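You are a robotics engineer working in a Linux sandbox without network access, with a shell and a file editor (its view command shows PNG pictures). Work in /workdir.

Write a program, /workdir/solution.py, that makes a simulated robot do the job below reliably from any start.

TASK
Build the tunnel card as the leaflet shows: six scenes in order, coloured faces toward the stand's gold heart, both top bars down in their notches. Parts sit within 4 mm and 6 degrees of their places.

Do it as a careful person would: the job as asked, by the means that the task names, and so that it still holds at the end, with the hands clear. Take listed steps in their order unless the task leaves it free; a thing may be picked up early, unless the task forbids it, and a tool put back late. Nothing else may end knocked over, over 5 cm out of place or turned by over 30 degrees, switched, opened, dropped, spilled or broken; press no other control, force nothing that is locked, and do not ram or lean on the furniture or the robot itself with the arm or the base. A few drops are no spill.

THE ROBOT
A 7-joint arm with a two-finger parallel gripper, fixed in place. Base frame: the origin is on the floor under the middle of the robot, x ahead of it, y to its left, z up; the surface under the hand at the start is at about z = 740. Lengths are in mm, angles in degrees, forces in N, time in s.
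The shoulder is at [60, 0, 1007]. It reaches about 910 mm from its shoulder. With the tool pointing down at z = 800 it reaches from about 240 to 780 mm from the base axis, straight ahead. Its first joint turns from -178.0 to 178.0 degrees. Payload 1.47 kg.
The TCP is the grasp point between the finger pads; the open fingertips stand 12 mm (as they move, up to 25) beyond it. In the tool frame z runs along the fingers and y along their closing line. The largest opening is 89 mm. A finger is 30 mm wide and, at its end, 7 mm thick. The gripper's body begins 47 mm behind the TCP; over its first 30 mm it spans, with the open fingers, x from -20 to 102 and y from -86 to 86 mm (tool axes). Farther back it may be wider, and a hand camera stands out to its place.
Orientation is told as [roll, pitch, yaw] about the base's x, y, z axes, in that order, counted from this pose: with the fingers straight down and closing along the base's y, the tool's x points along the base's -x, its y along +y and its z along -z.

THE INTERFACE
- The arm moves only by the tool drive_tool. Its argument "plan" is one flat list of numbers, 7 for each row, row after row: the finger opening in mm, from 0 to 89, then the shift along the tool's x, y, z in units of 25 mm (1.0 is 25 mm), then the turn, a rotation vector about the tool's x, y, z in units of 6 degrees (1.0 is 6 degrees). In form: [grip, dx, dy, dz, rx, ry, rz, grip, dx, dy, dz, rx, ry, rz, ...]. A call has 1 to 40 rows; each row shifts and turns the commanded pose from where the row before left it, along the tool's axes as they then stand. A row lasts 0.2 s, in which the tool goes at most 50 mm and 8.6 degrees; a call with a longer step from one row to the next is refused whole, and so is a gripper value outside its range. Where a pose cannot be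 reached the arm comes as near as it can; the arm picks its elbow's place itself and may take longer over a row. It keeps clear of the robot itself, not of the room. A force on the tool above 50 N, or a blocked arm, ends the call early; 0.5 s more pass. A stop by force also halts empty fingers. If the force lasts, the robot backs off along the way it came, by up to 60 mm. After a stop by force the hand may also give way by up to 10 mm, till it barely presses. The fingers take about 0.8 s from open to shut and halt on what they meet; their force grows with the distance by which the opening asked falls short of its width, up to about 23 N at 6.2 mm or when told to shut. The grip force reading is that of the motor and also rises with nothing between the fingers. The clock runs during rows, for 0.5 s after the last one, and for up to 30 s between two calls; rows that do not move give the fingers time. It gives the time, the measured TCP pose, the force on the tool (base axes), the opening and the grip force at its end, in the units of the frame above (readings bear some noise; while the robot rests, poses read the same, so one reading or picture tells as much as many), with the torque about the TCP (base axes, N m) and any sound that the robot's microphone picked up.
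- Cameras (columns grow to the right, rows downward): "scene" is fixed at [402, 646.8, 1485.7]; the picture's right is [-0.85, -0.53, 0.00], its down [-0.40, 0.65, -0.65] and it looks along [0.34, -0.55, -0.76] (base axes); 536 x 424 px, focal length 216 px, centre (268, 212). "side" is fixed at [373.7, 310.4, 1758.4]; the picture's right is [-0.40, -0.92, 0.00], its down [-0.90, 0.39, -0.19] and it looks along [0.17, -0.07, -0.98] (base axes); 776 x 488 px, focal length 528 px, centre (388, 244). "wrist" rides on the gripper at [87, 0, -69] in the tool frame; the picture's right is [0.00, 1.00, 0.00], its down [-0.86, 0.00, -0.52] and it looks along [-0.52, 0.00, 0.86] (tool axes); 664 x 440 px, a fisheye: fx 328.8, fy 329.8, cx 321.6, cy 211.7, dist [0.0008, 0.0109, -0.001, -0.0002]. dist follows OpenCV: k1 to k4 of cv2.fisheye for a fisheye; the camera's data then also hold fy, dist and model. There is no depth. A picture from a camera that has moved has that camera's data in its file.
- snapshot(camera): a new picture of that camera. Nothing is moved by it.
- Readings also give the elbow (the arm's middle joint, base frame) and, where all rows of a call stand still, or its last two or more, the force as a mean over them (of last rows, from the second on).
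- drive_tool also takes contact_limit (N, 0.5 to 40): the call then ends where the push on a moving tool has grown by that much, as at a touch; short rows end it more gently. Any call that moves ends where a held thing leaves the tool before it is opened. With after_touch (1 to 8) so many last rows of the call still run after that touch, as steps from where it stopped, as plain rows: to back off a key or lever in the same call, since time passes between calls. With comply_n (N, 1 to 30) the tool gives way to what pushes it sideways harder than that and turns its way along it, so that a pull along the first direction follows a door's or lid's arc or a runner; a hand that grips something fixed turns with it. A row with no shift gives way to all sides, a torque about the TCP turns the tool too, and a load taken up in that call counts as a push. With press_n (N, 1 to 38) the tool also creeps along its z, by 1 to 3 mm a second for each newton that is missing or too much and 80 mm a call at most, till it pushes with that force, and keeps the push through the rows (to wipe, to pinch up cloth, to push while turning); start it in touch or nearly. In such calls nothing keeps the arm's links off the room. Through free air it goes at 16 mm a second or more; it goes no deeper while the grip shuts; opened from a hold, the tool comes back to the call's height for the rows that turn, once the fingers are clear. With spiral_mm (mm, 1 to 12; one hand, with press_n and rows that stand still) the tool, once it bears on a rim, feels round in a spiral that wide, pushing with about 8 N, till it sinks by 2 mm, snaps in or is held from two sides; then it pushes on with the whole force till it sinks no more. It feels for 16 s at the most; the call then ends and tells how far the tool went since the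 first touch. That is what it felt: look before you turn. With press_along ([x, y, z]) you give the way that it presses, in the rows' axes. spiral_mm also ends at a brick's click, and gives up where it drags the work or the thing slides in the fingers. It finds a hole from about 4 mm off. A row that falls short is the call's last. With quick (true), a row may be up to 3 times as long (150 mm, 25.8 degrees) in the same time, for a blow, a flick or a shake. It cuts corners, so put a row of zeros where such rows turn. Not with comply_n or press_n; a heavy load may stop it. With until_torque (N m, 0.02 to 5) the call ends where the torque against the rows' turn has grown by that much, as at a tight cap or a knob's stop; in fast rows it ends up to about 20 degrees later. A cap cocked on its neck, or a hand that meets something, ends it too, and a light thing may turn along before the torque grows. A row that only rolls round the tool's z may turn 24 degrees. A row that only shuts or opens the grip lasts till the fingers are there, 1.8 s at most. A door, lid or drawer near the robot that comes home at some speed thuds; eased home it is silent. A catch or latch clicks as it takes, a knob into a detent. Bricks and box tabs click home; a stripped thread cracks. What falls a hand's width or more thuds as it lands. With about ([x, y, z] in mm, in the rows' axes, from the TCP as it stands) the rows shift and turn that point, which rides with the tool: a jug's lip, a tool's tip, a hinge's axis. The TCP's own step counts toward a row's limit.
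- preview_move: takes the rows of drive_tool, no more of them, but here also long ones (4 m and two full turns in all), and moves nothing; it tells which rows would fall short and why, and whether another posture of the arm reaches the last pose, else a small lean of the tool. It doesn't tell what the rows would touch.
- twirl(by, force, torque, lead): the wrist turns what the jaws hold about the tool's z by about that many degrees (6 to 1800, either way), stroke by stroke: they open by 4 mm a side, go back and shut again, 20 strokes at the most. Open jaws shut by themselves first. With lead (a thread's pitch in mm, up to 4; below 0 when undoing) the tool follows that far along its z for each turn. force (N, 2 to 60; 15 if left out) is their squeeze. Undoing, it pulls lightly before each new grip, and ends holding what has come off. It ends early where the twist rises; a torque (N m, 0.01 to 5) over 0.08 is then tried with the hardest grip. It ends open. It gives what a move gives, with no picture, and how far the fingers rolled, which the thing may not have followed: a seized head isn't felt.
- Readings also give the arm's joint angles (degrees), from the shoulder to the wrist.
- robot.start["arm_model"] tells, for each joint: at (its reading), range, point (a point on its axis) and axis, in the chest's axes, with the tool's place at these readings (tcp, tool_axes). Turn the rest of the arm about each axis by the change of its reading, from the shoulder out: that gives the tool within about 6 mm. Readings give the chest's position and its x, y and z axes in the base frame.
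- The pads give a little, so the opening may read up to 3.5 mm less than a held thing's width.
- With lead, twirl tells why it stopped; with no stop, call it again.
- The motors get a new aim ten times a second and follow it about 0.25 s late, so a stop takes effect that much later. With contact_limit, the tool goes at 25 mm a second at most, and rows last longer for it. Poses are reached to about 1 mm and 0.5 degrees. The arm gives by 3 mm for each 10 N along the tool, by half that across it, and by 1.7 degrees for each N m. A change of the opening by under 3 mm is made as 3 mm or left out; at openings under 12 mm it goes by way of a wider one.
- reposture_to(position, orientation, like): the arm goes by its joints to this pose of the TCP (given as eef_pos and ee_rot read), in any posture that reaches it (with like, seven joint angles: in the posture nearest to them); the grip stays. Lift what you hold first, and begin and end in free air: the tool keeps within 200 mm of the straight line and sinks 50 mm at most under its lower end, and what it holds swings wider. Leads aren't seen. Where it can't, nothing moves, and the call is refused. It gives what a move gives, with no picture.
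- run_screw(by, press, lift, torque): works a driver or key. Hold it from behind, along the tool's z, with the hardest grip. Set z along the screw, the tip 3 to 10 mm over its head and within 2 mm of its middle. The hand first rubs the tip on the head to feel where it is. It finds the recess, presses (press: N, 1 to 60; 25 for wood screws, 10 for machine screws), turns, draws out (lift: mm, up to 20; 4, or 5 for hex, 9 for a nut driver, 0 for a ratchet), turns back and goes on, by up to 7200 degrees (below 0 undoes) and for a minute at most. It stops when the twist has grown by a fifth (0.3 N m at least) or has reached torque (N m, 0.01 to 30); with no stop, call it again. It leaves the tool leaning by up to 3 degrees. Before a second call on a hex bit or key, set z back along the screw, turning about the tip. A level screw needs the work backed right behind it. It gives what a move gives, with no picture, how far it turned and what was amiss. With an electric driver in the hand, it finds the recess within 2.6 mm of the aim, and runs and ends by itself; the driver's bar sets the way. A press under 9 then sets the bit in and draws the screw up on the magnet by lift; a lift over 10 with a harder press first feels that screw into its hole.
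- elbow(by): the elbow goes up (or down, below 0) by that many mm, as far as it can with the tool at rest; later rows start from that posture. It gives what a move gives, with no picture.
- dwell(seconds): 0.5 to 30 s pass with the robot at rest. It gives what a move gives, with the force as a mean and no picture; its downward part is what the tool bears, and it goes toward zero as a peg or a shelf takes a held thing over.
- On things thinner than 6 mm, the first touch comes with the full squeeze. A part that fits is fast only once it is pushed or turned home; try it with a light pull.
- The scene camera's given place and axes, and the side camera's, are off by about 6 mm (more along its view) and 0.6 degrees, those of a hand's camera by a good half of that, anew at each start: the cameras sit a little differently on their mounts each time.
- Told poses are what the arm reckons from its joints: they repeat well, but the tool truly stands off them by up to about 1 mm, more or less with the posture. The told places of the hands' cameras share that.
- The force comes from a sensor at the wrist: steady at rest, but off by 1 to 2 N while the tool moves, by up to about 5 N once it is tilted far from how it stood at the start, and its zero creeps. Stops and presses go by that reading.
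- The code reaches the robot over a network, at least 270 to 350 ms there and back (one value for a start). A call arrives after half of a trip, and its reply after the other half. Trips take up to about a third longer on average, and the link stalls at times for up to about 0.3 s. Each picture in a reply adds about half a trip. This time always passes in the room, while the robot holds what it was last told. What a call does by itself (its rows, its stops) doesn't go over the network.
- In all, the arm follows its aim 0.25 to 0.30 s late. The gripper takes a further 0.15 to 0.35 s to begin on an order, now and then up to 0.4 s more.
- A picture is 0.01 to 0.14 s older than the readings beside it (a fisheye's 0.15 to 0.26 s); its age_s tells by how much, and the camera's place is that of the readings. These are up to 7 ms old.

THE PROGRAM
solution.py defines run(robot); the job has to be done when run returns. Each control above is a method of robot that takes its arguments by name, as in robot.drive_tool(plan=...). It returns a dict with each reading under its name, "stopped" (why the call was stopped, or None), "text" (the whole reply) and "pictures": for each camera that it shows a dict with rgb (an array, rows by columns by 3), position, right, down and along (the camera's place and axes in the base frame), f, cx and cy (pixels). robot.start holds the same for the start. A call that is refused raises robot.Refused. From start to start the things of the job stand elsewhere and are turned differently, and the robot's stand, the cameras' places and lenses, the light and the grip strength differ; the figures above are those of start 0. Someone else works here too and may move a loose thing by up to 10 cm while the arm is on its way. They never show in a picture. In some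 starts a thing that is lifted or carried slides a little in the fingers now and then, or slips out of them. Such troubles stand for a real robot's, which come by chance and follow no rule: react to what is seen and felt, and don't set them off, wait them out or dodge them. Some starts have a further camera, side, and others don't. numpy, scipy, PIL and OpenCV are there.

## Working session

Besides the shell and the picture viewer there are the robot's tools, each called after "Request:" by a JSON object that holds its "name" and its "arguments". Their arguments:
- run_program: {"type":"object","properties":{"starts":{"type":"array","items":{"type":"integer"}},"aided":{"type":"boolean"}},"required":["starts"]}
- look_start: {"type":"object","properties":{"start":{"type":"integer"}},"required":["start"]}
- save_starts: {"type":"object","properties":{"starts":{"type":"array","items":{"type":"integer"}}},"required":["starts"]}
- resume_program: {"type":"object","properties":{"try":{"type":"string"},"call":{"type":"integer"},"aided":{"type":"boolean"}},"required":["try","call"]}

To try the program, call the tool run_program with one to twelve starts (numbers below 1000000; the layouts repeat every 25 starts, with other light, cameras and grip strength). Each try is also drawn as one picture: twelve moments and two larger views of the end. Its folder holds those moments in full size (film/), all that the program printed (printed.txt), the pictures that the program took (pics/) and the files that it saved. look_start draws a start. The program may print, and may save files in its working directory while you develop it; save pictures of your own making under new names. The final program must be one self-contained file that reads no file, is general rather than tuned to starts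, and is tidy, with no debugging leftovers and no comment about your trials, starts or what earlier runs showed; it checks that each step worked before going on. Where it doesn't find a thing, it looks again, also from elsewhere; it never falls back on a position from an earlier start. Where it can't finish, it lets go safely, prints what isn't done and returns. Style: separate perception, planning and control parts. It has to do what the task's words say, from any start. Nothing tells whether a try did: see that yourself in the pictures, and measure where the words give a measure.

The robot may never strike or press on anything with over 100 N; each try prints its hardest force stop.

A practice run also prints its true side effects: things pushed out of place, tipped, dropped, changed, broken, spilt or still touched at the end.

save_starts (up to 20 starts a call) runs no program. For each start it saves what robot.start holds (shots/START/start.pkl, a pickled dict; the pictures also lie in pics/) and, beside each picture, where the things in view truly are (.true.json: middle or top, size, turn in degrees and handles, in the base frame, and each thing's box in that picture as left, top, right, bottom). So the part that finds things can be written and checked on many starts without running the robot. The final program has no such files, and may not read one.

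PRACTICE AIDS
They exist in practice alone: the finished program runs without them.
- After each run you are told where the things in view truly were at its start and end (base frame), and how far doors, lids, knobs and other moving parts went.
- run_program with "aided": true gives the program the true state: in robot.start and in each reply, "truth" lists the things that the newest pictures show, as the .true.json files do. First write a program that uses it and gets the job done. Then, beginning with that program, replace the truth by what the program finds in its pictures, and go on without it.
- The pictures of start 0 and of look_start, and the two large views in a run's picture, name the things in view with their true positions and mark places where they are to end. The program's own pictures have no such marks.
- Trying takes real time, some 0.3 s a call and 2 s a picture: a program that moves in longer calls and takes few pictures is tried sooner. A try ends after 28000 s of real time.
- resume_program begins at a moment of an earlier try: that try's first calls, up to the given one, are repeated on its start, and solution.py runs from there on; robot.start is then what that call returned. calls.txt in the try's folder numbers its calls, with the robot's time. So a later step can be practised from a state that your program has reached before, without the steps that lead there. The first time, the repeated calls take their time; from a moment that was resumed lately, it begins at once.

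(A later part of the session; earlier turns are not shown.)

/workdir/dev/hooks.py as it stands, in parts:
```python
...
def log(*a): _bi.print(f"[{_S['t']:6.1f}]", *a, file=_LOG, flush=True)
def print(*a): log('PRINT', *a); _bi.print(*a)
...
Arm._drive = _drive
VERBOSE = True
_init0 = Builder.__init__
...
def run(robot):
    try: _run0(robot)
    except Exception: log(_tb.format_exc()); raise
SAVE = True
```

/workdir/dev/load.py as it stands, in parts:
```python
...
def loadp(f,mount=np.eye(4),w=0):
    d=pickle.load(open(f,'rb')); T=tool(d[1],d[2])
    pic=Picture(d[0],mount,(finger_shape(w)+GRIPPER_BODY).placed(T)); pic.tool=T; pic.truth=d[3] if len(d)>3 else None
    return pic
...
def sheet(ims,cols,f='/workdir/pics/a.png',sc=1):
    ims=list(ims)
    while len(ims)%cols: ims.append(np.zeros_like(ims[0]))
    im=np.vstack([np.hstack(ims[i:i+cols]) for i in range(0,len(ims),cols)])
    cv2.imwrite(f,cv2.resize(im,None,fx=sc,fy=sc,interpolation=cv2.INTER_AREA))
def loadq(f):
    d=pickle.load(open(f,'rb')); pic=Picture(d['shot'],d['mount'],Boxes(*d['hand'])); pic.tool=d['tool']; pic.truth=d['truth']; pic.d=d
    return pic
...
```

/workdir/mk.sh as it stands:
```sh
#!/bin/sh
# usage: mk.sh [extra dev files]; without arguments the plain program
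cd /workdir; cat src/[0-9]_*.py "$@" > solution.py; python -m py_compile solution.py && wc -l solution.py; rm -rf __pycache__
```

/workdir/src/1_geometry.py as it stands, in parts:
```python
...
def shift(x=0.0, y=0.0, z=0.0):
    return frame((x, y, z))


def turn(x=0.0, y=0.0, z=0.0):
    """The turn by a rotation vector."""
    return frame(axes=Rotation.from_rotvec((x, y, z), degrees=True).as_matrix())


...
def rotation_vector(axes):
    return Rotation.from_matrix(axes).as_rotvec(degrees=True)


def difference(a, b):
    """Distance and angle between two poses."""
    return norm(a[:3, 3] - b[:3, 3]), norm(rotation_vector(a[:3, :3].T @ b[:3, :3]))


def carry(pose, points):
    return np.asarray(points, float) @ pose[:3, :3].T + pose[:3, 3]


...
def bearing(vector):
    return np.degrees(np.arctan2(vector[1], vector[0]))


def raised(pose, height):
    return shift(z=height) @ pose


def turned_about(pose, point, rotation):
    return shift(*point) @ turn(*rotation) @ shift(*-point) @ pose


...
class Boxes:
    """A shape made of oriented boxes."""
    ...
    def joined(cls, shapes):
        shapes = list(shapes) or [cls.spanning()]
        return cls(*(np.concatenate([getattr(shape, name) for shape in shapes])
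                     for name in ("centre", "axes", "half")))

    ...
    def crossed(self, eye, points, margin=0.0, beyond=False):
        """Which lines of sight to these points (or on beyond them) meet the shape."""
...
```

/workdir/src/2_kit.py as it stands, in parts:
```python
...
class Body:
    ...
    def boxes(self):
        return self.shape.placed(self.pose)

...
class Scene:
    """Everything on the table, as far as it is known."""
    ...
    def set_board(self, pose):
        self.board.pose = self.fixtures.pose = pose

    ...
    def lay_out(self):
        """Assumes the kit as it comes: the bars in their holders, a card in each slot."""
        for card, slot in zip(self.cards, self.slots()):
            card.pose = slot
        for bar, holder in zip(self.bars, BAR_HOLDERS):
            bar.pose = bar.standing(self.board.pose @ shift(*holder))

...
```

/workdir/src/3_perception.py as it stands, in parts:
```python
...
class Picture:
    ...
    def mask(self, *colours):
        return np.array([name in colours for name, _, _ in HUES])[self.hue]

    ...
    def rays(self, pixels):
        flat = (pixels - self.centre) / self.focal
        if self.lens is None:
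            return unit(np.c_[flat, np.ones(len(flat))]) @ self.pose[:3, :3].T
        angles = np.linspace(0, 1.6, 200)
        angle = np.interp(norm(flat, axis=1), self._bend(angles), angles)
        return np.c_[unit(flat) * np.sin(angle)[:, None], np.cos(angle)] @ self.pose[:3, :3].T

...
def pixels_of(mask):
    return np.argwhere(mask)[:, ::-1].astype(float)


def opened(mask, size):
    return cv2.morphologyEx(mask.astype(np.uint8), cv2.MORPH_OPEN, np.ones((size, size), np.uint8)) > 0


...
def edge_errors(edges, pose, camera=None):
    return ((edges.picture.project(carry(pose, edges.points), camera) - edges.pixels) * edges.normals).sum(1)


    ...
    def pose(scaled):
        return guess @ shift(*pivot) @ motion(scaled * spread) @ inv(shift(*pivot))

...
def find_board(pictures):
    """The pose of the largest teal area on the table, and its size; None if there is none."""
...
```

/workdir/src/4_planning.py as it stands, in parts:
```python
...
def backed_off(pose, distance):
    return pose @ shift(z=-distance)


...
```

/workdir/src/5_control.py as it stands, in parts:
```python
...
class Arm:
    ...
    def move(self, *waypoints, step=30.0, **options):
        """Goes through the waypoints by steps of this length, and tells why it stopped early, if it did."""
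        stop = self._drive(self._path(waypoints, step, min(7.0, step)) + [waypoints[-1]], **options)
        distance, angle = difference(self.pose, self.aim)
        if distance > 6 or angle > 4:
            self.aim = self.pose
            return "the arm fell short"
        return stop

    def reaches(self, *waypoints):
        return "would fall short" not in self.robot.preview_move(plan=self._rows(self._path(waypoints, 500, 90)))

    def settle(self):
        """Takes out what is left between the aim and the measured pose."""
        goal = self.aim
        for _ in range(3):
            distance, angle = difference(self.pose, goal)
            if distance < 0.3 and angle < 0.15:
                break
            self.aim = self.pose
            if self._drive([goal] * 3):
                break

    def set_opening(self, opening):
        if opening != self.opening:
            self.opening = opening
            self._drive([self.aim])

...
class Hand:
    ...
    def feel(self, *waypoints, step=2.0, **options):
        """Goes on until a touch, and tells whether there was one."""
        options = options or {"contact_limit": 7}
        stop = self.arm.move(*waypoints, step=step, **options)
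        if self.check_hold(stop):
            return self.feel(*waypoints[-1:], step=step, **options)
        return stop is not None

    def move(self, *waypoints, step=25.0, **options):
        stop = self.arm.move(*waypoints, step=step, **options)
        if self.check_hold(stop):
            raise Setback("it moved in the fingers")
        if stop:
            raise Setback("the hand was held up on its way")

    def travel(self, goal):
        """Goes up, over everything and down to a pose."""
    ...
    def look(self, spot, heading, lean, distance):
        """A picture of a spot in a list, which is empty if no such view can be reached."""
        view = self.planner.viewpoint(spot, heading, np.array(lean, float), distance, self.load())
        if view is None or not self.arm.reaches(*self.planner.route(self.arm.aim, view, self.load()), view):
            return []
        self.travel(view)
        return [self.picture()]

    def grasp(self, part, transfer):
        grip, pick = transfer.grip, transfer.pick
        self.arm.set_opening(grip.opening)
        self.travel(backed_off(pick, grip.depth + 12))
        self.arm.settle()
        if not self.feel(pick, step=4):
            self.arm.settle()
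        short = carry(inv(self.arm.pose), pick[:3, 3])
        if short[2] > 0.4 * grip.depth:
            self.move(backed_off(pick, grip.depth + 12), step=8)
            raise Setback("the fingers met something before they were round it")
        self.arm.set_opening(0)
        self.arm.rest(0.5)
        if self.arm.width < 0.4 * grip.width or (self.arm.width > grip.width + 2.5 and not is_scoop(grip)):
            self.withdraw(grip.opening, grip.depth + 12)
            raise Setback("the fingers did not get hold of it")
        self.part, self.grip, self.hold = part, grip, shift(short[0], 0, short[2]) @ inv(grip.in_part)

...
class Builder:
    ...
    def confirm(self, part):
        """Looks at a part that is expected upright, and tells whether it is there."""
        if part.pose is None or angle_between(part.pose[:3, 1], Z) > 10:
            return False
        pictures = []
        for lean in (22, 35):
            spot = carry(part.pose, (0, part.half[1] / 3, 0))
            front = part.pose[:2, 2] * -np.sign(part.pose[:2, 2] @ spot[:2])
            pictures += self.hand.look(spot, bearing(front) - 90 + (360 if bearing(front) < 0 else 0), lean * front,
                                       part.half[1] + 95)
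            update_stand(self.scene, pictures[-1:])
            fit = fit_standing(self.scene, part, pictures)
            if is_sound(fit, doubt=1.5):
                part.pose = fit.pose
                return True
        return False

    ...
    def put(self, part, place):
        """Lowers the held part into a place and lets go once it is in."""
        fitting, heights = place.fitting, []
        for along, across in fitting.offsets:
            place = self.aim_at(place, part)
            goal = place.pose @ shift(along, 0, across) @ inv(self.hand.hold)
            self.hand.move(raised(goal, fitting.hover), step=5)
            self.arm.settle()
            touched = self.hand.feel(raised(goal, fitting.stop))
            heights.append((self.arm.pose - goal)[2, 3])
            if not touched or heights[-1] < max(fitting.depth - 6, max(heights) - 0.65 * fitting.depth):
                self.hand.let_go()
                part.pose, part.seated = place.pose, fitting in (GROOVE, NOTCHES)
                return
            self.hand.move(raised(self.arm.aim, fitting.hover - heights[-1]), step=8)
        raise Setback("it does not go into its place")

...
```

```bash
cd /workdir && cut -c10-80 runs/014_start1/log.txt
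```

```text
    drive 1 err [-0.3 -0.1  0.1] [0.  0.  0.1] w 0.0
    drive 2 err [-0.9  0.5 -0.1] [-0.1 -0.1  0. ] w 0.0
    drive 11 err [-0.7  0.6  0.3] [-0.1 -0.1  0. ] w 0.0
    drive 4 err [-1.1  0.1  0.2] [-0.1 -0.1  0. ] w 0.0
    drive 11 err [-0.6  0.3  0.8] [-0.1 -0.1  0. ] w 0.0
    drive 4 err [-0.5  0.4  0.6] [-0.1 -0.1  0. ] w 0.0
    drive 11 err [-0.8  0.5  0.5] [-0.1 -0.1  0. ] w 0.0
    drive 4 err [-1.   0.5  1. ] [-0.1 -0.1  0. ] w 0.0
    drive 11 err [-0.2  0.5  0.4] [-0.1 -0.1  0. ] w 0.0
    drive 4 err [-0.9  0.7  0.6] [-0.1 -0.1  0. ] w 0.0
    drive 11 err [-0.8  0.7  0.6] [-0.1 -0.1  0. ] w 0.0
    drive 4 err [-0.7  0.6  0.7] [-0.1 -0.1  0. ] w 0.0
still
    drive 3 err [-0.8  0.7  0.6] [-0.1 -0.1  0. ] w 0.0
    drive 3 err [-0.8  0.7  0.6] [-0.1 -0.1  0. ] w 0.0
    drive 3 err [-0.8  0.6  0.6] [-0.1 -0.1  0. ] w 0.0
    drive 3 err [-0.7  0.6  0.6] [-0.1 -0.1  0. ] w 0.0
small
    drive 2 err [-1.3  0.6  0.6] [-0.1 -0.1  0. ] w 0.0
    drive 2 err [-0.8  0.6  0.6] [-0.1 -0.1  0. ] w 0.0
    drive 2 err [-1.2  0.6  0.6] [-0.1 -0.1  0. ] w 0.0
    drive 2 err [-0.8  0.7  0.6] [-0.1 -0.1  0. ] w 0.0
    drive 2 err [-1.2  0.6  0.6] [-0.1 -0.1  0. ] w 0.0
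    drive 2 err [-0.8  0.7  0.6] [-0.1 -0.1  0. ] w 0.0
    drive 2 err [-1.3  0.6  0.6] [-0.1 -0.1  0. ] w 0.0
    drive 2 err [-0.8  0.6  0.6] [-0.1 -0.1  0. ] w 0.0
guard
    drive 11 err [-0.7  0.4  0.6] [-0.1 -0.1  0. ] w 0.0
    drive 4 err [-0.6  0.7  0.8] [-0.1 -0.1  0. ] w 0.0
    drive 11 err [-0.4  0.3  0.9] [-0.1 -0.1  0. ] w 0.0
    drive 4 err [-0.7  0.   1.1] [-0.1 -0.1  0. ] w 0.0
    drive 11 err [-0.8  0.7  1.1] [-0.1 -0.1  0. ] w 0.0
    drive 4 err [-1.3  0.3  1.2] [-0.1 -0.1  0. ] w 0.0
    drive 11 err [-0.7  0.4  0.7] [-0.1 -0.1  0. ] w 0.0
    drive 4 err [-0.8  0.5  1.5] [-0.1 -0.1  0. ] w 0.0
pieces
    drive 3 err [-0.8  0.4  0.6] [-0.1 -0.1  0. ] w 0.0
    drive 3 err [-0.6  0.5  0.6] [-0.1 -0.1  0. ] w 0.0
    drive 3 err [-0.7  0.5  1.3] [-0.1 -0.1  0. ] w 0.0
    drive 3 err [-0.7  0.4  1.3] [-0.1 -0.1  0. ] w 0.0
    drive 3 err [-0.5  0.6  1.1] [-0.1 -0.1  0. ] w 0.0
    drive 3 err [-0.4  0.5  1. ] [-0.1 -0.1  0. ] w 0.0
    drive 3 err [-0.4  0.4  1.4] [-0.1 -0.1  0. ] w 0.0
    drive 3 err [-1.4  0.4  1.2] [-0.1 -0.1  0. ] w 0.0
```

```bash
cd /workdir && python - <<'EOF'
p='src/5_control.py'; s=open(p).read()
s=s.replace('''            return "the arm fell short"
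        return stop
''','''            return "the arm fell short"
        # The next move makes up for half of the error: all of it would feed the joints' friction back as noise.
        self.aim = halfway(self.aim, self.pose)
        return stop
''')
i=s.index('    def settle(self):'); j=s.index('    def set_opening')
s=s[:i]+'''    def settle(self, goal):
        """Creeps up on a pose close by."""
        for _ in range(4):
            distance, angle = difference(self.pose, goal)
            if (distance < 0.7 and angle < 0.35) or self.move(goal, step=5):
                break

'''+s[j:]
s=s.replace('''        self.travel(backed_off(pick, grip.depth + 12))
        self.arm.settle()
        if not self.feel(pick, step=4):
            self.arm.settle()
''','''        self.travel(before)
        self.arm.settle(before)
        self.feel(pick, step=4)
''').replace('''        grip, pick = transfer.grip, transfer.pick
''','''        grip, pick = transfer.grip, transfer.pick
        before = backed_off(pick, grip.depth + 12)
''').replace("self.move(backed_off(pick, grip.depth + 12), step=8)","self.move(before, step=8)")
s=s.replace('''            self.hand.move(raised(goal, fitting.hover), step=5)
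            self.arm.settle()
''','''            self.arm.settle(raised(goal, fitting.hover))
''')
open(p,'w').write(s)
p='src/1_geometry.py'; s=open(p).read()
s=s.replace('''def turned_about(pose, point, rotation):
    return shift(*point) @ turn(*rotation) @ shift(*-point) @ pose
''','''def halfway(a, b):
    return shift(*(b - a)[:3, 3] / 2) @ a @ turn(*rotation_vector(a[:3, :3].T @ b[:3, :3]) / 2)
''')
open(p,'w').write(s)
EOF
sed -i 's/^VERBOSE = True/VERBOSE = False/' dev/hooks.py; ./mk.sh dev/hooks.py
cat > dev/res.py <<'EOF'
import sys,glob,re
for d in sorted(glob.glob(f'/workdir/runs/{sys.argv[1]}_*'),key=lambda d:int(d.split('start')[1])):
    L=open(d+'/log.txt').read().splitlines()
    print(d.split('/')[-1],len([l for l in L if 'pic ' in l]),'pics', len([l for l in L if 'choose_tr' in l]),'transfers', len([l for l in L if l.split('] ')[-1].startswith('feel')]),'feels')
    for l in L:
        if 'PRINT' in l or 'Error' in l: print('   ',l[:150])
EOF
```

```text
1513 solution.py
```

Request:
{"name": "run_program", "arguments": {"starts": [1,12]}}

```text
start 1: the program crashed; ended at 472 s after 292 calls; force stops 0; side effects: none; picture: runs/015_start1/film.png
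truly, at the start (base frame, mm): sky scene card middle [609.0, 65.0, 801.0], turned -90.0 degrees; mountain scene card middle [563.0, 515.0, 801.0], turned -90.0 degrees; forest scene card middle [654.0, 65.0, 801.0], turned -90.0 degrees; cottage scene card middle [654.0, 515.0, 801.0], turned -90.0 degrees; garden scene card middle [564.0, 65.0, 801.0], turned -90.0 degrees; window scene card middle [605.0, 515.0, 802.0], turned -90.0 degrees; notched top bar middle [487.0, 378.0, 765.0], turned 0.0 degrees; notched top bar middle [487.0, 202.0, 765.0], turned 0.0 degrees; teal work board middle [572.0, 290.0, 752.0], turned -90.0 degrees; grooved card stand middle [632.0, 290.0, 775.0], turned -90.0 degrees
truly, at the end (base frame, mm): sky scene card middle [687.0, 291.0, 823.0], turned -90.0 degrees; mountain scene card middle [665.0, 291.0, 823.0], turned -90.0 degrees; forest scene card middle [643.0, 290.0, 823.0], turned -90.0 degrees; cottage scene card middle [621.0, 290.0, 823.0], turned -90.0 degrees; garden scene card middle [599.0, 290.0, 823.0], turned -90.0 degrees; window scene card middle [577.0, 291.0, 823.0], turned -90.0 degrees; notched top bar middle [487.0, 378.0, 765.0], turned 0.0 degrees; notched top bar middle [632.0, 245.0, 873.0], turned -90.0 degrees; grooved card stand middle [632.0, 290.0, 775.0], turned -90.0 degrees; teal work board middle [572.0, 290.0, 752.0], turned -90.0 degrees; tunnel card leaflet middle [895.0, 342.0, 873.0], turned -89.0 degrees
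   update_stand(self.scene, pictures[-1:])
    ~~~~~~~~~~~~^^^^^^^^^^^^^^^^^^^^^^^^^^^
  File "solution.py", line 659, in update_stand
    fit = track_stand(scene, pictures, scene.stand.pose)
  File "solution.py", line 1492, in g
    t = _tm.process_time(); r = f(*a, **k)
                                ~^^^^^^^^^
  File "solution.py", line 641, in track_stand
    return refine(scene.stand, guess, pictures, screens, FLAT_SPREAD)
  File "solution.py", line 471, in refine
    result = least_squares(lambda scaled: np.r_[errors(scaled), scaled], state, loss="soft_l1", f_scale=scale)
    return func(*args, **kwargs)
    vector_fun = VectorFunction(
        fun_wrapped,
    ...<6 lines>...
        workers=workers
    )
    self._update_fun()
    ~~~~~~~~~~~~~~~~^^
    self.f = self.fun_wrapped(xp_copy(self.x))
             ~~~~~~~~~~~~~~~~^^^^^^^^^^^^^^^^^
    return np.atleast_1d(self.fun(x))
                         ~~~~~~~~^^^
    return self.f(x, *self.args, **self.kwargs)
           ~~~~~~^^^^^^^^^^^^^^^^^^^^^^^^^^^^^^
  File "solution.py", line 471, in <lambda>
    result = least_squares(lambda scaled: np.r_[errors(scaled), scaled], state, loss="soft_l1", f_scale=scale)
                                                ~~~~~~^^^^^^^^
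  File "solution.py", line 466, in errors
    return np.concatenate([edge_errors(edges, pose(scaled)) for edges in found])
           ~~~~~~~~~~~~~~^^^^^^^^^^^^^^^^^^^^^^^^^^^^^^^^^^^^^^^^^^^^^^^^^^^^^^^
ValueError: need at least one array to concatenate

start 12: the program crashed; ended at 445 s after 282 calls; force stops 0; side effects: none; picture: runs/015_start12/film.png
truly, at the start (base frame, mm): sky scene card middle [659.0, -35.0, 801.0], turned -90.0 degrees; mountain scene card middle [614.0, 415.0, 801.0], turned -90.0 degrees; forest scene card middle [704.0, -35.0, 801.0], turned -90.0 degrees; cottage scene card middle [704.0, 415.0, 801.0], turned -90.0 degrees; garden scene card middle [614.0, -35.0, 801.0], turned -90.0 degrees; window scene card middle [655.0, 415.0, 802.0], turned -90.0 degrees; notched top bar middle [537.0, 278.0, 765.0], turned 0.0 degrees; notched top bar middle [537.0, 102.0, 765.0], turned 0.0 degrees; teal work board middle [622.0, 190.0, 752.0], turned -90.0 degrees
truly, at the end (base frame, mm): sky scene card middle [737.0, 189.0, 823.0], turned -90.0 degrees; mountain scene card middle [715.0, 189.0, 823.0], turned -90.0 degrees; forest scene card middle [693.0, 190.0, 823.0], turned -90.0 degrees; cottage scene card middle [671.0, 190.0, 823.0], turned -90.0 degrees; garden scene card middle [649.0, 190.0, 823.0], turned -90.0 degrees; window scene card middle [627.0, 190.0, 823.0], turned -90.0 degrees; notched top bar middle [537.0, 278.0, 765.0], turned 0.0 degrees; notched top bar middle [682.0, 145.0, 873.0], turned -91.0 degrees; grooved card stand middle [682.0, 190.0, 775.0], turned -90.0 degrees; teal work board middle [622.0, 190.0, 752.0], turned -90.0 degrees; tunnel card leaflet middle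 [924.0, 143.0, 873.0], turned -96.0 degrees
   update_stand(self.scene, pictures[-1:])
    ~~~~~~~~~~~~^^^^^^^^^^^^^^^^^^^^^^^^^^^
  File "solution.py", line 659, in update_stand
    fit = track_stand(scene, pictures, scene.stand.pose)
  File "solution.py", line 1492, in g
    t = _tm.process_time(); r = f(*a, **k)
                                ~^^^^^^^^^
  File "solution.py", line 641, in track_stand
    return refine(scene.stand, guess, pictures, screens, FLAT_SPREAD)
  File "solution.py", line 471, in refine
    result = least_squares(lambda scaled: np.r_[errors(scaled), scaled], state, loss="soft_l1", f_scale=scale)
    return func(*args, **kwargs)
    vector_fun = VectorFunction(
        fun_wrapped,
    ...<6 lines>...
        workers=workers
    )
    self._update_fun()
    ~~~~~~~~~~~~~~~~^^
    self.f = self.fun_wrapped(xp_copy(self.x))
             ~~~~~~~~~~~~~~~~^^^^^^^^^^^^^^^^^
    return np.atleast_1d(self.fun(x))
                         ~~~~~~~~^^^
    return self.f(x, *self.args, **self.kwargs)
           ~~~~~~^^^^^^^^^^^^^^^^^^^^^^^^^^^^^^
  File "solution.py", line 471, in <lambda>
    result = least_squares(lambda scaled: np.r_[errors(scaled), scaled], state, loss="soft_l1", f_scale=scale)
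                                                ~~~~~~^^^^^^^^
  File "solution.py", line 466, in errors
    return np.concatenate([edge_errors(edges, pose(scaled)) for edges in found])
           ~~~~~~~~~~~~~~^^^^^^^^^^^^^^^^^^^^^^^^^^^^^^^^^^^^^^^^^^^^^^^^^^^^^^^
ValueError: need at least one array to concatenate
```

```bash
cd /workdir && python - <<'EOF'
p='src/5_control.py'; s=open(p).read()
s=s.replace('''            pictures += self.hand.look(spot, bearing(front) - 90 + (360 if bearing(front) < 0 else 0), lean * front,
                                       part.half[1] + 95)
''','''            heading = (bearing(front) + 180 - bearing(spot)) % 180 - 90 + bearing(spot)
            pictures += self.hand.look(spot, heading, lean * front, part.half[1] + 95)
''')
open(p,'w').write(s)
p='src/3_perception.py'; s=open(p).read()
s=s.replace("return np.concatenate([edge_errors(edges, pose(scaled)) for edges in found])","return np.concatenate([[]] + [edge_errors(edges, pose(scaled)) for edges in found])")
open(p,'w').write(s)
p='dev/hooks.py'; s=open(p).read()
s=s.replace("except Exception: log(_tb.format_exc()); raise","except Exception as e: log(_tb.format_exc()); _bi.print('CRASH', repr(e)[:100])")
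open(p,'w').write(s)
EOF
python -c "
for f,b in ((180,25),(180,-5),(-90,20),(90,20),(-179,45)): print(f,b,(f+180-b)%180-90+b)"
./mk.sh dev/hooks.py
```

```text
180 25 90
180 -5 -90
-90 20 0
90 20 0
-179 45 91
1513 solution.py
```

Request:
{"name": "run_program", "arguments": {"starts": [1,0,3,6]}}

```text
start 1: the program ran to its end; ended at 2543 s after 1337 calls; force stops 0; side effects: none; picture: runs/016_start1/film.png
truly, at the start (base frame, mm): sky scene card middle [609.0, 65.0, 801.0], turned -90.0 degrees; mountain scene card middle [563.0, 515.0, 801.0], turned -90.0 degrees; forest scene card middle [654.0, 65.0, 801.0], turned -90.0 degrees; cottage scene card middle [654.0, 515.0, 801.0], turned -90.0 degrees; garden scene card middle [564.0, 65.0, 801.0], turned -90.0 degrees; window scene card middle [605.0, 515.0, 802.0], turned -90.0 degrees; notched top bar middle [487.0, 378.0, 765.0], turned 0.0 degrees; notched top bar middle [487.0, 202.0, 765.0], turned 0.0 degrees; teal work board middle [572.0, 290.0, 752.0], turned -90.0 degrees; grooved card stand middle [632.0, 290.0, 775.0], turned -90.0 degrees
truly, at the end (base frame, mm): sky scene card middle [687.0, 289.0, 823.0], turned -90.0 degrees; mountain scene card middle [665.0, 289.0, 823.0], turned -90.0 degrees; forest scene card middle [643.0, 289.0, 823.0], turned -90.0 degrees; cottage scene card middle [621.0, 289.0, 823.0], turned -90.0 degrees; garden scene card middle [599.0, 289.0, 823.0], turned -90.0 degrees; window scene card middle [577.0, 289.0, 823.0], turned -90.0 degrees; notched top bar middle [481.0, 508.0, 765.0], turned 0.0 degrees; notched top bar middle [632.0, 244.0, 873.0], turned -90.0 degrees; grooved card stand middle [632.0, 290.0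, 775.0], turned -90.0 degrees; teal work board middle [572.0, 290.0, 752.0], turned -90.0 degrees
left bar: the stand does not keep still
Not done: left bar

start 0: the program ran to its end; ended at 768 s after 441 calls; force stops 0; side effects: none; picture: runs/016_start0/film.png
truly, at the start (base frame, mm): sky scene card middle [609.0, 65.0, 801.0], turned -90.0 degrees; mountain scene card middle [563.0, 515.0, 801.0], turned -90.0 degrees; forest scene card middle [654.0, 65.0, 801.0], turned -90.0 degrees; cottage scene card middle [654.0, 515.0, 801.0], turned -90.0 degrees; garden scene card middle [564.0, 65.0, 801.0], turned -90.0 degrees; window scene card middle [605.0, 515.0, 802.0], turned -90.0 degrees; notched top bar middle [487.0, 378.0, 765.0], turned 0.0 degrees; notched top bar middle [487.0, 202.0, 765.0], turned 0.0 degrees
truly, at the end (base frame, mm): sky scene card middle [687.0, 290.0, 823.0], turned -90.0 degrees; mountain scene card middle [665.0, 290.0, 823.0], turned -90.0 degrees; forest scene card middle [643.0, 290.0, 823.0], turned -90.0 degrees; cottage scene card middle [621.0, 290.0, 823.0], turned -90.0 degrees; garden scene card middle [599.0, 290.0, 823.0], turned -90.0 degrees; window scene card middle [577.0, 290.0, 823.0], turned -90.0 degrees; notched top bar middle [632.0, 335.0, 873.0], turned -90.0 degrees; notched top bar middle [632.0, 245.0, 873.0], turned -90.0 degrees; grooved card stand middle [632.0, 290.0, 775.0], turned -90.0 degrees; teal work board middle [572.0, 290.0, 752.0], turned -90.0 degrees
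mountain card: it slid in the fingers and was put back
garden card: it slid in the fingers and was put back
left bar: it slipped out of the fingers
The tunnel card is built.

start 3: the program ran to its end; ended at 509 s after 334 calls; force stops 0; side effects: none; picture: runs/016_start3/film.png
truly, at the start (base frame, mm): sky scene card middle [609.0, 65.0, 801.0], turned -90.0 degrees; mountain scene card middle [563.0, 515.0, 801.0], turned -90.0 degrees; forest scene card middle [654.0, 65.0, 801.0], turned -90.0 degrees; cottage scene card middle [654.0, 515.0, 801.0], turned -90.0 degrees; garden scene card middle [564.0, 65.0, 801.0], turned -90.0 degrees; window scene card middle [605.0, 515.0, 802.0], turned -90.0 degrees; notched top bar middle [487.0, 378.0, 765.0], turned 0.0 degrees; notched top bar middle [487.0, 202.0, 765.0], turned 0.0 degrees; teal work board middle [572.0, 290.0, 752.0], turned -90.0 degrees; grooved card stand middle [632.0, 290.0, 775.0], turned -90.0 degrees
truly, at the end (base frame, mm): sky scene card middle [687.0, 290.0, 823.0], turned -90.0 degrees; mountain scene card middle [665.0, 290.0, 823.0], turned -90.0 degrees; forest scene card middle [643.0, 290.0, 823.0], turned -90.0 degrees; cottage scene card middle [706.0, 515.0, 757.0], turned -90.0 degrees; garden scene card middle [564.0, 65.0, 801.0], turned -90.0 degrees; window scene card middle [605.0, 515.0, 802.0], turned -90.0 degrees; notched top bar middle [487.0, 378.0, 765.0], turned 0.0 degrees; notched top bar middle [487.0, 202.0, 765.0], turned 0.0 degrees; grooved card stand middle [632.0, 290.0, 775.0], turned -90.0 degrees; teal work board middle [572.0, 290.0, 752.0], turned -90.0 degrees
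cottage card: it slipped out of the fingers
cottage card: no grip is found
cottage card: no grip is found
cottage card: no grip is found
cottage card: no grip is found
cottage card: no grip is found
cottage card: no grip is found
Not done: cottage card, garden card, window card, right bar, left bar

start 6: the program ran to its end; ended at 633 s after 366 calls; force stops 0; side effects: none; picture: runs/016_start6/film.png
truly, at the start (base frame, mm): sky scene card middle [609.0, -35.0, 801.0], turned -90.0 degrees; mountain scene card middle [564.0, 415.0, 801.0], turned -90.0 degrees; forest scene card middle [654.0, -35.0, 801.0], turned -90.0 degrees; cottage scene card middle [654.0, 415.0, 801.0], turned -90.0 degrees; garden scene card middle [564.0, -35.0, 801.0], turned -90.0 degrees; window scene card middle [605.0, 415.0, 802.0], turned -90.0 degrees; notched top bar middle [487.0, 278.0, 765.0], turned 0.0 degrees; notched top bar middle [487.0, 102.0, 765.0], turned 0.0 degrees
truly, at the end (base frame, mm): sky scene card middle [687.0, 190.0, 823.0], turned -90.0 degrees; mountain scene card middle [665.0, 189.0, 823.0], turned -90.0 degrees; forest scene card middle [643.0, 190.0, 823.0], turned -90.0 degrees; cottage scene card middle [621.0, 189.0, 823.0], turned -90.0 degrees; garden scene card middle [599.0, 189.0, 823.0], turned -90.0 degrees; window scene card middle [577.0, 190.0, 823.0], turned -90.0 degrees; notched top bar middle [633.0, 235.0, 873.0], turned -90.0 degrees; notched top bar middle [632.0, 145.0, 873.0], turned -90.0 degrees; grooved card stand middle [632.0, 190.0, 775.0], turned -90.0 degrees; teal work board middle [572.0, 190.0, 752.0], turned -90.0 degrees
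cottage card: it slid in the fingers and was put back
garden card: it slid in the fingers and was put back
The tunnel card is built.
```

```bash
cd /workdir && awk '/choose_transfer  left/,0' runs/016_start1/log.txt | cut -c1-190 | head -44; echo; awk '/PRINT cottage card: it slipped/,0' runs/016_start3/log.txt | cut -c1-190 | head -24; grep -B5 "slipped" runs/016_start3/log.txt | cut -c1-190
```

```text
[1145.6] choose_transfer  left bar 0 => T(depth 22 open 24 scoop 0 at [ 0.  19.1] pick [486.1 377.4 783.6  89.9  -0.   -0. ] -> hover 36 [632.4 333.8 872.6   0.  127.3 127.3]) 
[1166.3] feel  => False 
[1179.7]   pic 82 [632.4 333.5 953.   -0.1   0.    0.2]
[1179.7] track_stand  [p82] => Fit([630.2 290.  748.6   0.    0.   -0.1] hits 70 miss 0 doubt 0.22) 
[1179.7] track_stand  [p82] => Fit([630.2 290.  748.6   0.    0.   -0.1] hits 70 miss 0 doubt 0.23) 
[1182.7]   pic 83 [629.9 334.9 928.   -0.1   0.    0.2]
[1182.7] track_stand  [p83] => Fit([630.1 289.8 748.6   0.    0.   -0. ] hits 72 miss 0 doubt 0.26) 
[1188.3] feel  => False 
[1196.7]   pic 84 [630.  293.1 980.8  -0.   -0.3 -21.9]
[1196.7] track_stand  [p84] => Fit([630.1 289.9 748.6   0.    0.   -0.1] hits 77 miss 0 doubt 0.26) 
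[1196.7] fit_standing  left bar [p84] => Fit([ 639.4  331.6  880.7   -1.4 -125.  -128.5] hits 50 miss 5 doubt 1.29) 
[1196.7] is_home  left bar => False 
[1196.7] choose_transfer  left bar 0 => T(depth 16 open 24 scoop 0 at [ 0.  25.1] pick [639.  332.1 905.7  -0.1  -0.   -0. ] -> hover 25 [481.1 515.2 764.6  69.2 -69.3 -69.3]) (11.2s)
[1217.7] feel  => False 
[1241.5]   stop [482.  516.3 797.8  90.1   0.3   0. ] stopped in row 13: the force on the tool changed by as much as was ask [-0.2, 0.0, 0.4] w 6.0
[1241.5] feel  => True 
[1255.8]   pic 85 [440.4 515.3 873.2  89.8 -22.3  -0. ]
[1255.8] track_stand  [p85] => Fit([632.3 287.  748.6   0.    0.   -0.2] hits 38 miss 0 doubt 1.20) 
[1255.8] track_stand  [p85] => Fit([632.5 287.  748.6   0.    0.   -0.2] hits 39 miss 0 doubt 1.20) 
[1255.8] fit_standing  left bar [p85] => Fit([480.3 506.6 764.7  69.2 -69.1 -69.3] hits 69 miss 5 doubt 0.48) 
[1255.8] is_home  left bar => False 
[1255.8] choose_transfer  left bar 0 => T(depth 22 open 24 scoop 0 at [ 0.  19.1] pick [480.2 506.6 783.8  90.1  -0.   -0. ] -> hover 36 [630.2 334.9 872.6   0.1 127.2 127.2]) 
[1274.5] feel  => False 
[1287.9]   pic 86 [629.8 335.3 953.9  -0.1  -0.1   0.1]
[1287.9] track_stand  [p86] => Fit([630.4 289.8 748.6   0.    0.   -0.1] hits 81 miss 0 doubt 0.22) 
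[1290.9]   pic 87 [630.2 335.1 927.8  -0.1  -0.1   0. ]
[1290.9] track_stand  [p87] => Fit([630.4 290.  748.6   0.    0.   -0.1] hits 69 miss 0 doubt 0.23) 
[1295.6] feel  => False 
[1303.7]   pic 88 [630.5 292.7 981.5  -0.3  -0.2 -22. ]
[1303.7] track_stand  [p88] => Fit([629.8 289.6 748.6   0.    0.   -0. ] hits 79 miss 0 doubt 0.26) 
[1303.7] fit_standing  left bar [p88] => Fit([ 639.3  332.   880.3   -1.  -123.7 -128.9] hits 50 miss 4 doubt 1.32) 
[1303.7] is_home  left bar => False 
[1303.7] choose_transfer  left bar 0 => T(depth 16 open 24 scoop 0 at [ 0.  25.1] pick [638.9 332.7 905.3   0.4  -0.   -0. ] -> hover 25 [481.1 515.2 764.6  69.2 -69.3 -69.3]) (10.8s)
[1324.0] feel  => False 
[1348.4]   stop [482.1 515.6 796.2  90.2  -0.1  -0.5] stopped in row 14: the force on the tool changed by as much as was ask [0.3, 0.2, 0.8] w 6.0
[1348.4] feel  => True 
[1362.8]   pic 89 [439.  514.9 872.7  90.  -21.8  -0. ]
[1362.8] track_stand  [p89] => Fit([632.5 287.  748.6   0.    0.   -0.2] hits 39 miss 0 doubt 1.17) 
[1362.8] track_stand  [p89] => Fit([632.7 287.  748.6   0.    0.   -0.2] hits 39 miss 0 doubt 1.16) 
[1362.8] fit_standing  left bar [p89] => Fit([481.4 507.3 764.7  69.4 -69.1 -69.1] hits 60 miss 5 doubt 0.49) 
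[1362.8] is_home  left bar => False 
[1362.8] choose_transfer  left bar 0 => T(depth 22 open 24 scoop 0 at [ 0.  19.1] pick [481.4 507.3 783.8  90.3  -0.   -0. ] -> hover 36 [629.8 334.6 872.6   0.  127.3 127.3]) 
[1384.4] feel  => False 
[1397.8]   pic 90 [629.8 335.3 954.4  -0.1  -0.   -0. ]

[ 240.9] PRINT cottage card: it slipped out of the fingers
[ 244.6]   pic 29 [598.4 516.2 956.9  89.8 -22.1   0.1]
[ 244.6] track_stand  [p29] => Fit([631.  288.9 749.8  -0.    0.    0.1] hits 54 miss 1 doubt 0.36) 
[ 244.6] fit_standing  cottage card [p29] => Fit([657.4 517.8 802.2  68.3 -75.3 -66.4] hits 78 miss 33 doubt 0.49) 
[ 248.0]   pic 30 [569.5 516.3 941.6  89.7 -34.8   0.2]
[ 248.0] track_stand  [p30] => Fit([632.  288.9 749.8  -0.    0.   -0.1] hits 54 miss 0 doubt 0.41) 
[ 248.0] fit_standing  cottage card [p29,p30] => Fit([658.9 518.  802.2  66.7 -74.7 -67.3] hits 143 miss 68 doubt 0.49) 
[ 253.4]   pic 31 [ 508.3  490.8 1078.3  164.9  -15.1    0.1]
[ 257.7]   pic 32 [ 507.4  289.9 1078.1  151.1  -15.    -0. ]
[ 261.9]   pic 33 [ 507.6   91.  1078.6  133.8  -14.8   -0.1]
[ 261.9] track_stand  [p31,p32,p33] => Fit([632.  290.6 749.8  -0.    0.   -0.2] hits 282 miss 7 doubt 0.16) 
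[ 261.9] find_roughly  cottage card [p31,p32,p33] => [666.1 475.3 814.8] 
[ 270.9]   pic 34 [654.2 413.4 971.9 -69.4  -4.2 -21.2]
[ 276.2]   pic 35 [636.3 440.5 979.   25.7 -10.  -12.2]
[ 282.4]   pic 36 [605.1 481.7 973.  140.3 -20.9   2.4]
[ 285.6]   pic 37 [587.1 418.3 953.9 125.4 -28.6 -20.5]
[ 285.6] face_evidence cottage card [p34,p35,p36,p37]  => 32.9 
[ 285.6] notch_evidence cottage card [p34,p35,p36,p37]  => 14.8 
[ 285.6] notch_evidence cottage card [p34,p35,p36,p37]  => -2.7 
[ 285.6] fit_anyhow  cottage card [p34,p35,p36,p37] => Fit([704.7 515.1 758.1 -10.9  10.7 -89.9] hits 508 miss 12 doubt 0.18) (3.0s)
[ 285.6] is_home  cottage card => False 
[ 285.6] choose_transfer  cottage card 0 => None (2.9s)
[ 285.6] PRINT cottage card: no grip is found
[ 295.8]   pic 38 [ 508.1  490.8 1078.8  164.8  -14.9   -0.2]
[ 217.4] is_home  cottage card => False 
[ 217.4] choose_transfer  cottage card 0 => T(depth 22 open 20 scoop 0 at [16.1 54.8] pick [651.  499.4 857.5  89.8  -0.1 -37. ] -> hover 44 [620.4 290.5 824.3  69.2 -69.4 -69.4]) (2.3s)
[ 231.6] feel  => False 
[ 234.5]   pic 28 [650.8 499.8 857.8  89.8  -0.2 -37. ]
[ 239.0]   stop [650.8 499.7 998.3  89.7  -0.2 -36.9] stopped in row 7: the held thing left the tool; the commanded pose is  [-0.4, 0.4, 0.1] w 0.0
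[ 240.9] PRINT cottage card: it slipped out of the fingers
```

View /workdir/runs/016_start3/film.png

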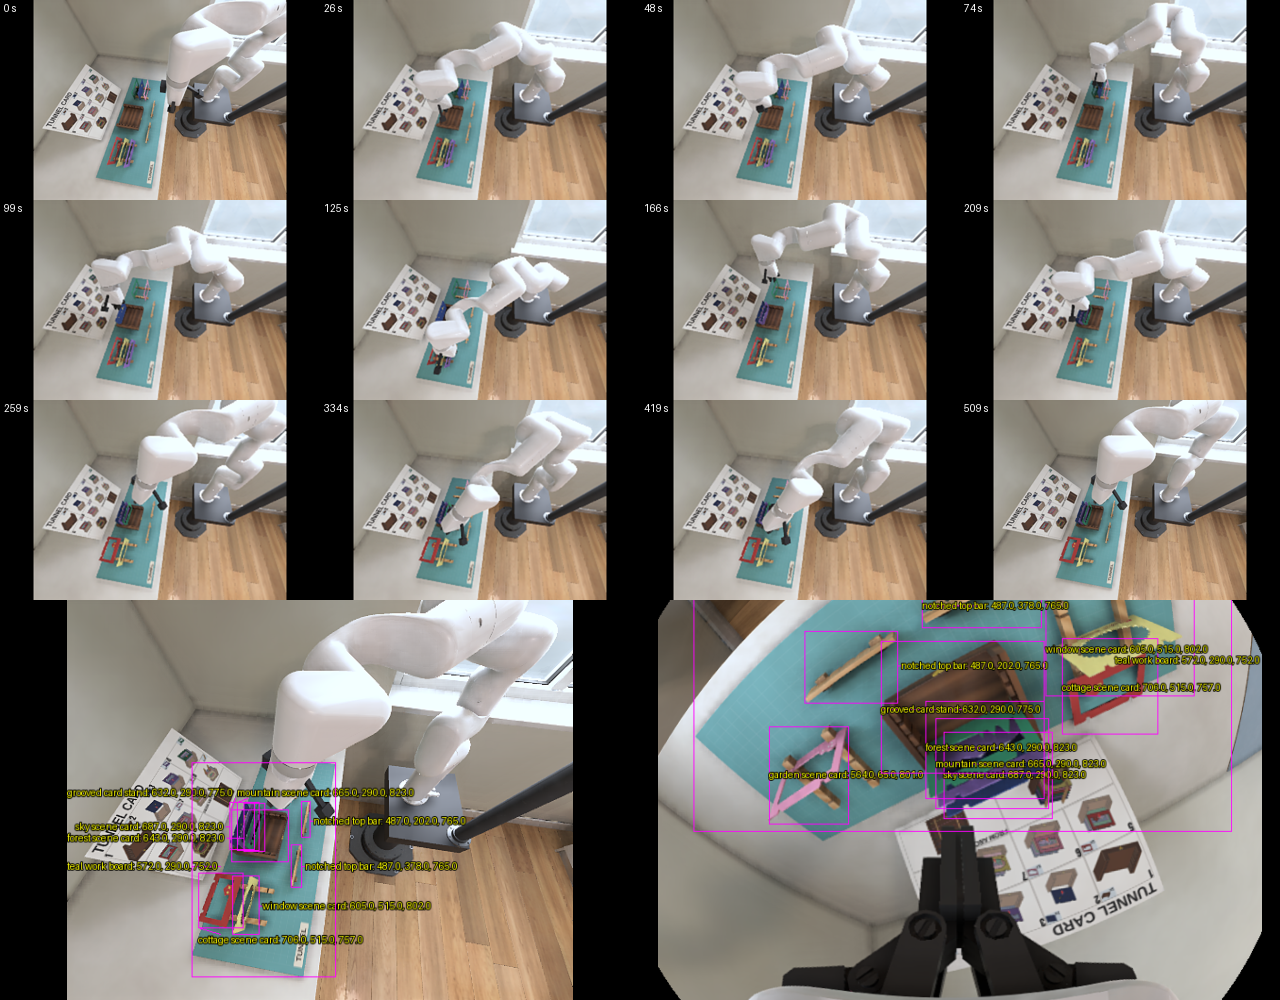

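```bash
cd /workdir/dev && cat > t9.py <<'EOF'
exec(open('load.py').read())
ims=[]
for f in sys.argv[1:]:
    p=loadq('../runs/'+f+'.pkl')
    ims.append(p.rgb[...,::-1].astype(np.uint8))
    b=np.clip((p.brightness+1.2)*128,0,255).astype(np.uint8)
    im=cv2.applyColorMap(b,cv2.COLORMAP_JET); im[~p.mask('timber')]//=6; ims.append(im)
sheet(ims,2)
EOF
python t9.py 016_start1/p084 016_start1/p085
```

```text
(no output)
```

View /workdir/pics/a.png

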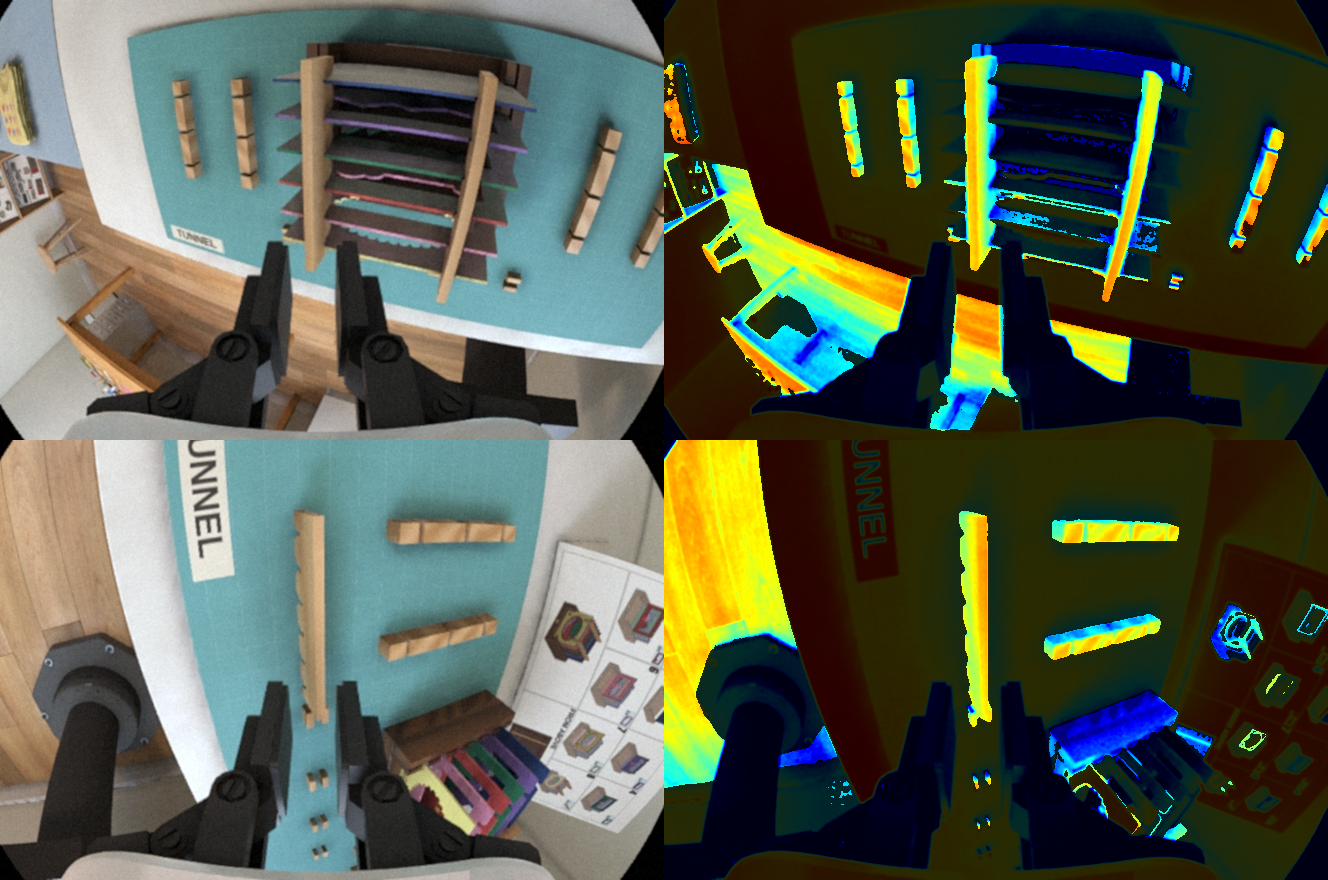

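```bash
cd /workdir && grep -B22 "PRINT left bar: the stand" runs/016_start1/log.txt | cut -c1-150; cd dev; cat > t10.py <<'EOF'
exec(open('load.py').read())
# brightness of stand and of bars/rails in saved wrist pictures
for d in sorted(glob.glob('../runs/009_*')+glob.glob('../runs/016_*')):
    f=d+'/o0.pkl'
    p=loadp(f) if '009' in d else loadq(d+'/p001.pkl')
    b,size=find_board([p]) if '009' in d else (p.d['state']['board'][0],0)
    t=[t for t in (p.truth or []) if 'stand' in t['name']]
    if '009' in d:
        if not t: continue
        S=np.array(t[0]['centre'],float)
    else: S=carry(b,(60,0,0))
    sc=Scene(); sc.set_board(shift(S[0]-60,S[1],749)); sc.stand.pose=shift(S[0],S[1],749); sc.lay_out()
    px=pixels_of(opened(p.mask('timber'),3)); r=p.rays(px); v=p.brightness[px[:,1].astype(int),px[:,0].astype(int)]
    st=sc.stand.boxes.crossed(p.eye,p.eye+r,-6,True); ba=Boxes.joined(x.boxes for x in sc.bars).crossed(p.eye,p.eye+r,6,True)
    print(d[8:],'stand',np.percentile(v[st],[5,50,95,99]) if st.any() else 0,'bars',np.percentile(v[ba&~st],[2,10,50,90]) if ba.any() else 0)
EOF
python t10.py
```

```text
[2214.2]   pic 120 [630.1 292.  980.6   0.   -0.2 -22.2]
[2214.2] track_stand  [p120] => Fit([630.  289.5 748.6   0.    0.   -0.1] hits 78 miss 0 doubt 0.27) 
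[2214.2] fit_standing  left bar [p120] => Fit([ 639.2  331.9  881.7   -0.7 -123.5 -130.4] hits 50 miss 4 doubt 1.35) 
[2214.2] is_home  left bar => False 
[2214.2] choose_transfer  left bar 0 => T(depth 22 open 24 scoop 0 at [-11.4  18.2] pick [650.5 332.8 899.8  -0.  -45.    0. ] -> hover 36 [630.1 334.
[2227.1] feel  => False 
[2237.2]   pic 121 [641.4 334.5 953.    0.  -45.    0. ]
[2237.2] track_stand  [p121] => Fit([630.  289.8 748.6   0.    0.   -0.1] hits 4 miss 0 doubt 4.00) 
[2244.8]   pic 122 [ 508.1  290.5 1077.8  150.7  -14.8    0.2]
[2244.8] track_stand  [p122] => Fit([631.5 289.6 748.6   0.    0.   -0.1] hits 100 miss 4 doubt 0.21) 
[2252.1]   pic 123 [643.1 335.1 953.1  -0.2 -45.2   0. ]
[2252.1] track_stand  [p123] => Fit([631.5 290.  748.6   0.    0.   -0.1] hits 4 miss 0 doubt 4.00) 
[2259.7]   pic 124 [ 508.4  290.  1077.6  151.   -14.9    0. ]
[2259.7] track_stand  [p124] => Fit([631.8 289.7 748.6   0.    0.   -0.1] hits 94 miss 5 doubt 0.21) 
[2266.8]   pic 125 [643.5 335.4 952.6   0.2 -45.2   0.1]
[2266.8] track_stand  [p125] => Fit([631.8 289.8 748.6   0.    0.   -0.1] hits 4 miss 0 doubt 4.00) 
[2274.4]   pic 126 [ 507.7  290.1 1077.4  151.2  -15.     0. ]
[2274.4] track_stand  [p126] => Fit([631.9 289.5 748.6   0.    0.   -0. ] hits 93 miss 4 doubt 0.21) 
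[2281.6]   pic 127 [642.9 334.6 952.8   0.1 -45.3   0.1]
[2281.6] track_stand  [p127] => Fit([631.9 289.7 748.6   0.    0.   -0.2] hits 4 miss 0 doubt 4.00) 
[2289.2]   pic 128 [ 508.4  289.9 1078.5  151.3  -14.5   -0. ]
[2289.2] track_stand  [p128] => Fit([632.5 289.5 748.6   0.    0.   -0.1] hits 93 miss 4 doubt 0.21) 
[2289.2] PRINT left bar: the stand does not keep still
009_start0 stand [-1.14 -0.65 -0.43 -0.38] bars [-0.56 -0.19  0.09  0.24]
009_start10 stand [-1.16 -0.66 -0.43 -0.37] bars [-0.84 -0.25  0.15  0.26]
009_start11 stand [-1.1  -0.63 -0.41 -0.37] bars [-0.53 -0.21  0.1   0.24]
009_start13 stand [-1.1  -0.66 -0.43 -0.37] bars [-0.62 -0.23  0.1   0.24]
009_start15 stand [-1.06 -0.63 -0.41 -0.37] bars [-0.58 -0.23  0.09  0.22]
009_start16 stand [-1.14 -0.65 -0.43 -0.39] bars [-0.66 -0.24  0.07  0.25]
009_start17 stand [-1.14 -0.63 -0.41 -0.34] bars [-0.54 -0.2   0.12  0.25]
009_start18 stand [-1.2  -0.68 -0.45 -0.37] bars [-0.9  -0.24  0.14  0.28]
009_start19 stand [-1.13 -0.66 -0.43 -0.38] bars [-0.66 -0.24  0.1   0.26]
009_start3 stand [-1.09 -0.64 -0.41 -0.35] bars [-0.48 -0.2   0.11  0.26]
009_start6 stand [-1.15 -0.64 -0.41 -0.34] bars [-0.49 -0.22  0.13  0.26]
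009_start7 stand [-1.12 -0.63 -0.41 -0.36] bars [-0.26 -0.06  0.12  0.23]
016_start0 stand [-1.06 -0.62 -0.39 -0.34] bars [-0.41 -0.1   0.11  0.28]
016_start1 stand [-1.08 -0.61 -0.4  -0.36] bars [-0.38 -0.1   0.09  0.26]
016_start3 stand [-1.08 -0.62 -0.39 -0.34] bars [-0.39 -0.1   0.13  0.3 ]
016_start6 stand [-1.14 -0.63 -0.41 -0.33] bars [-0.39 -0.14  0.15  0.29]
```

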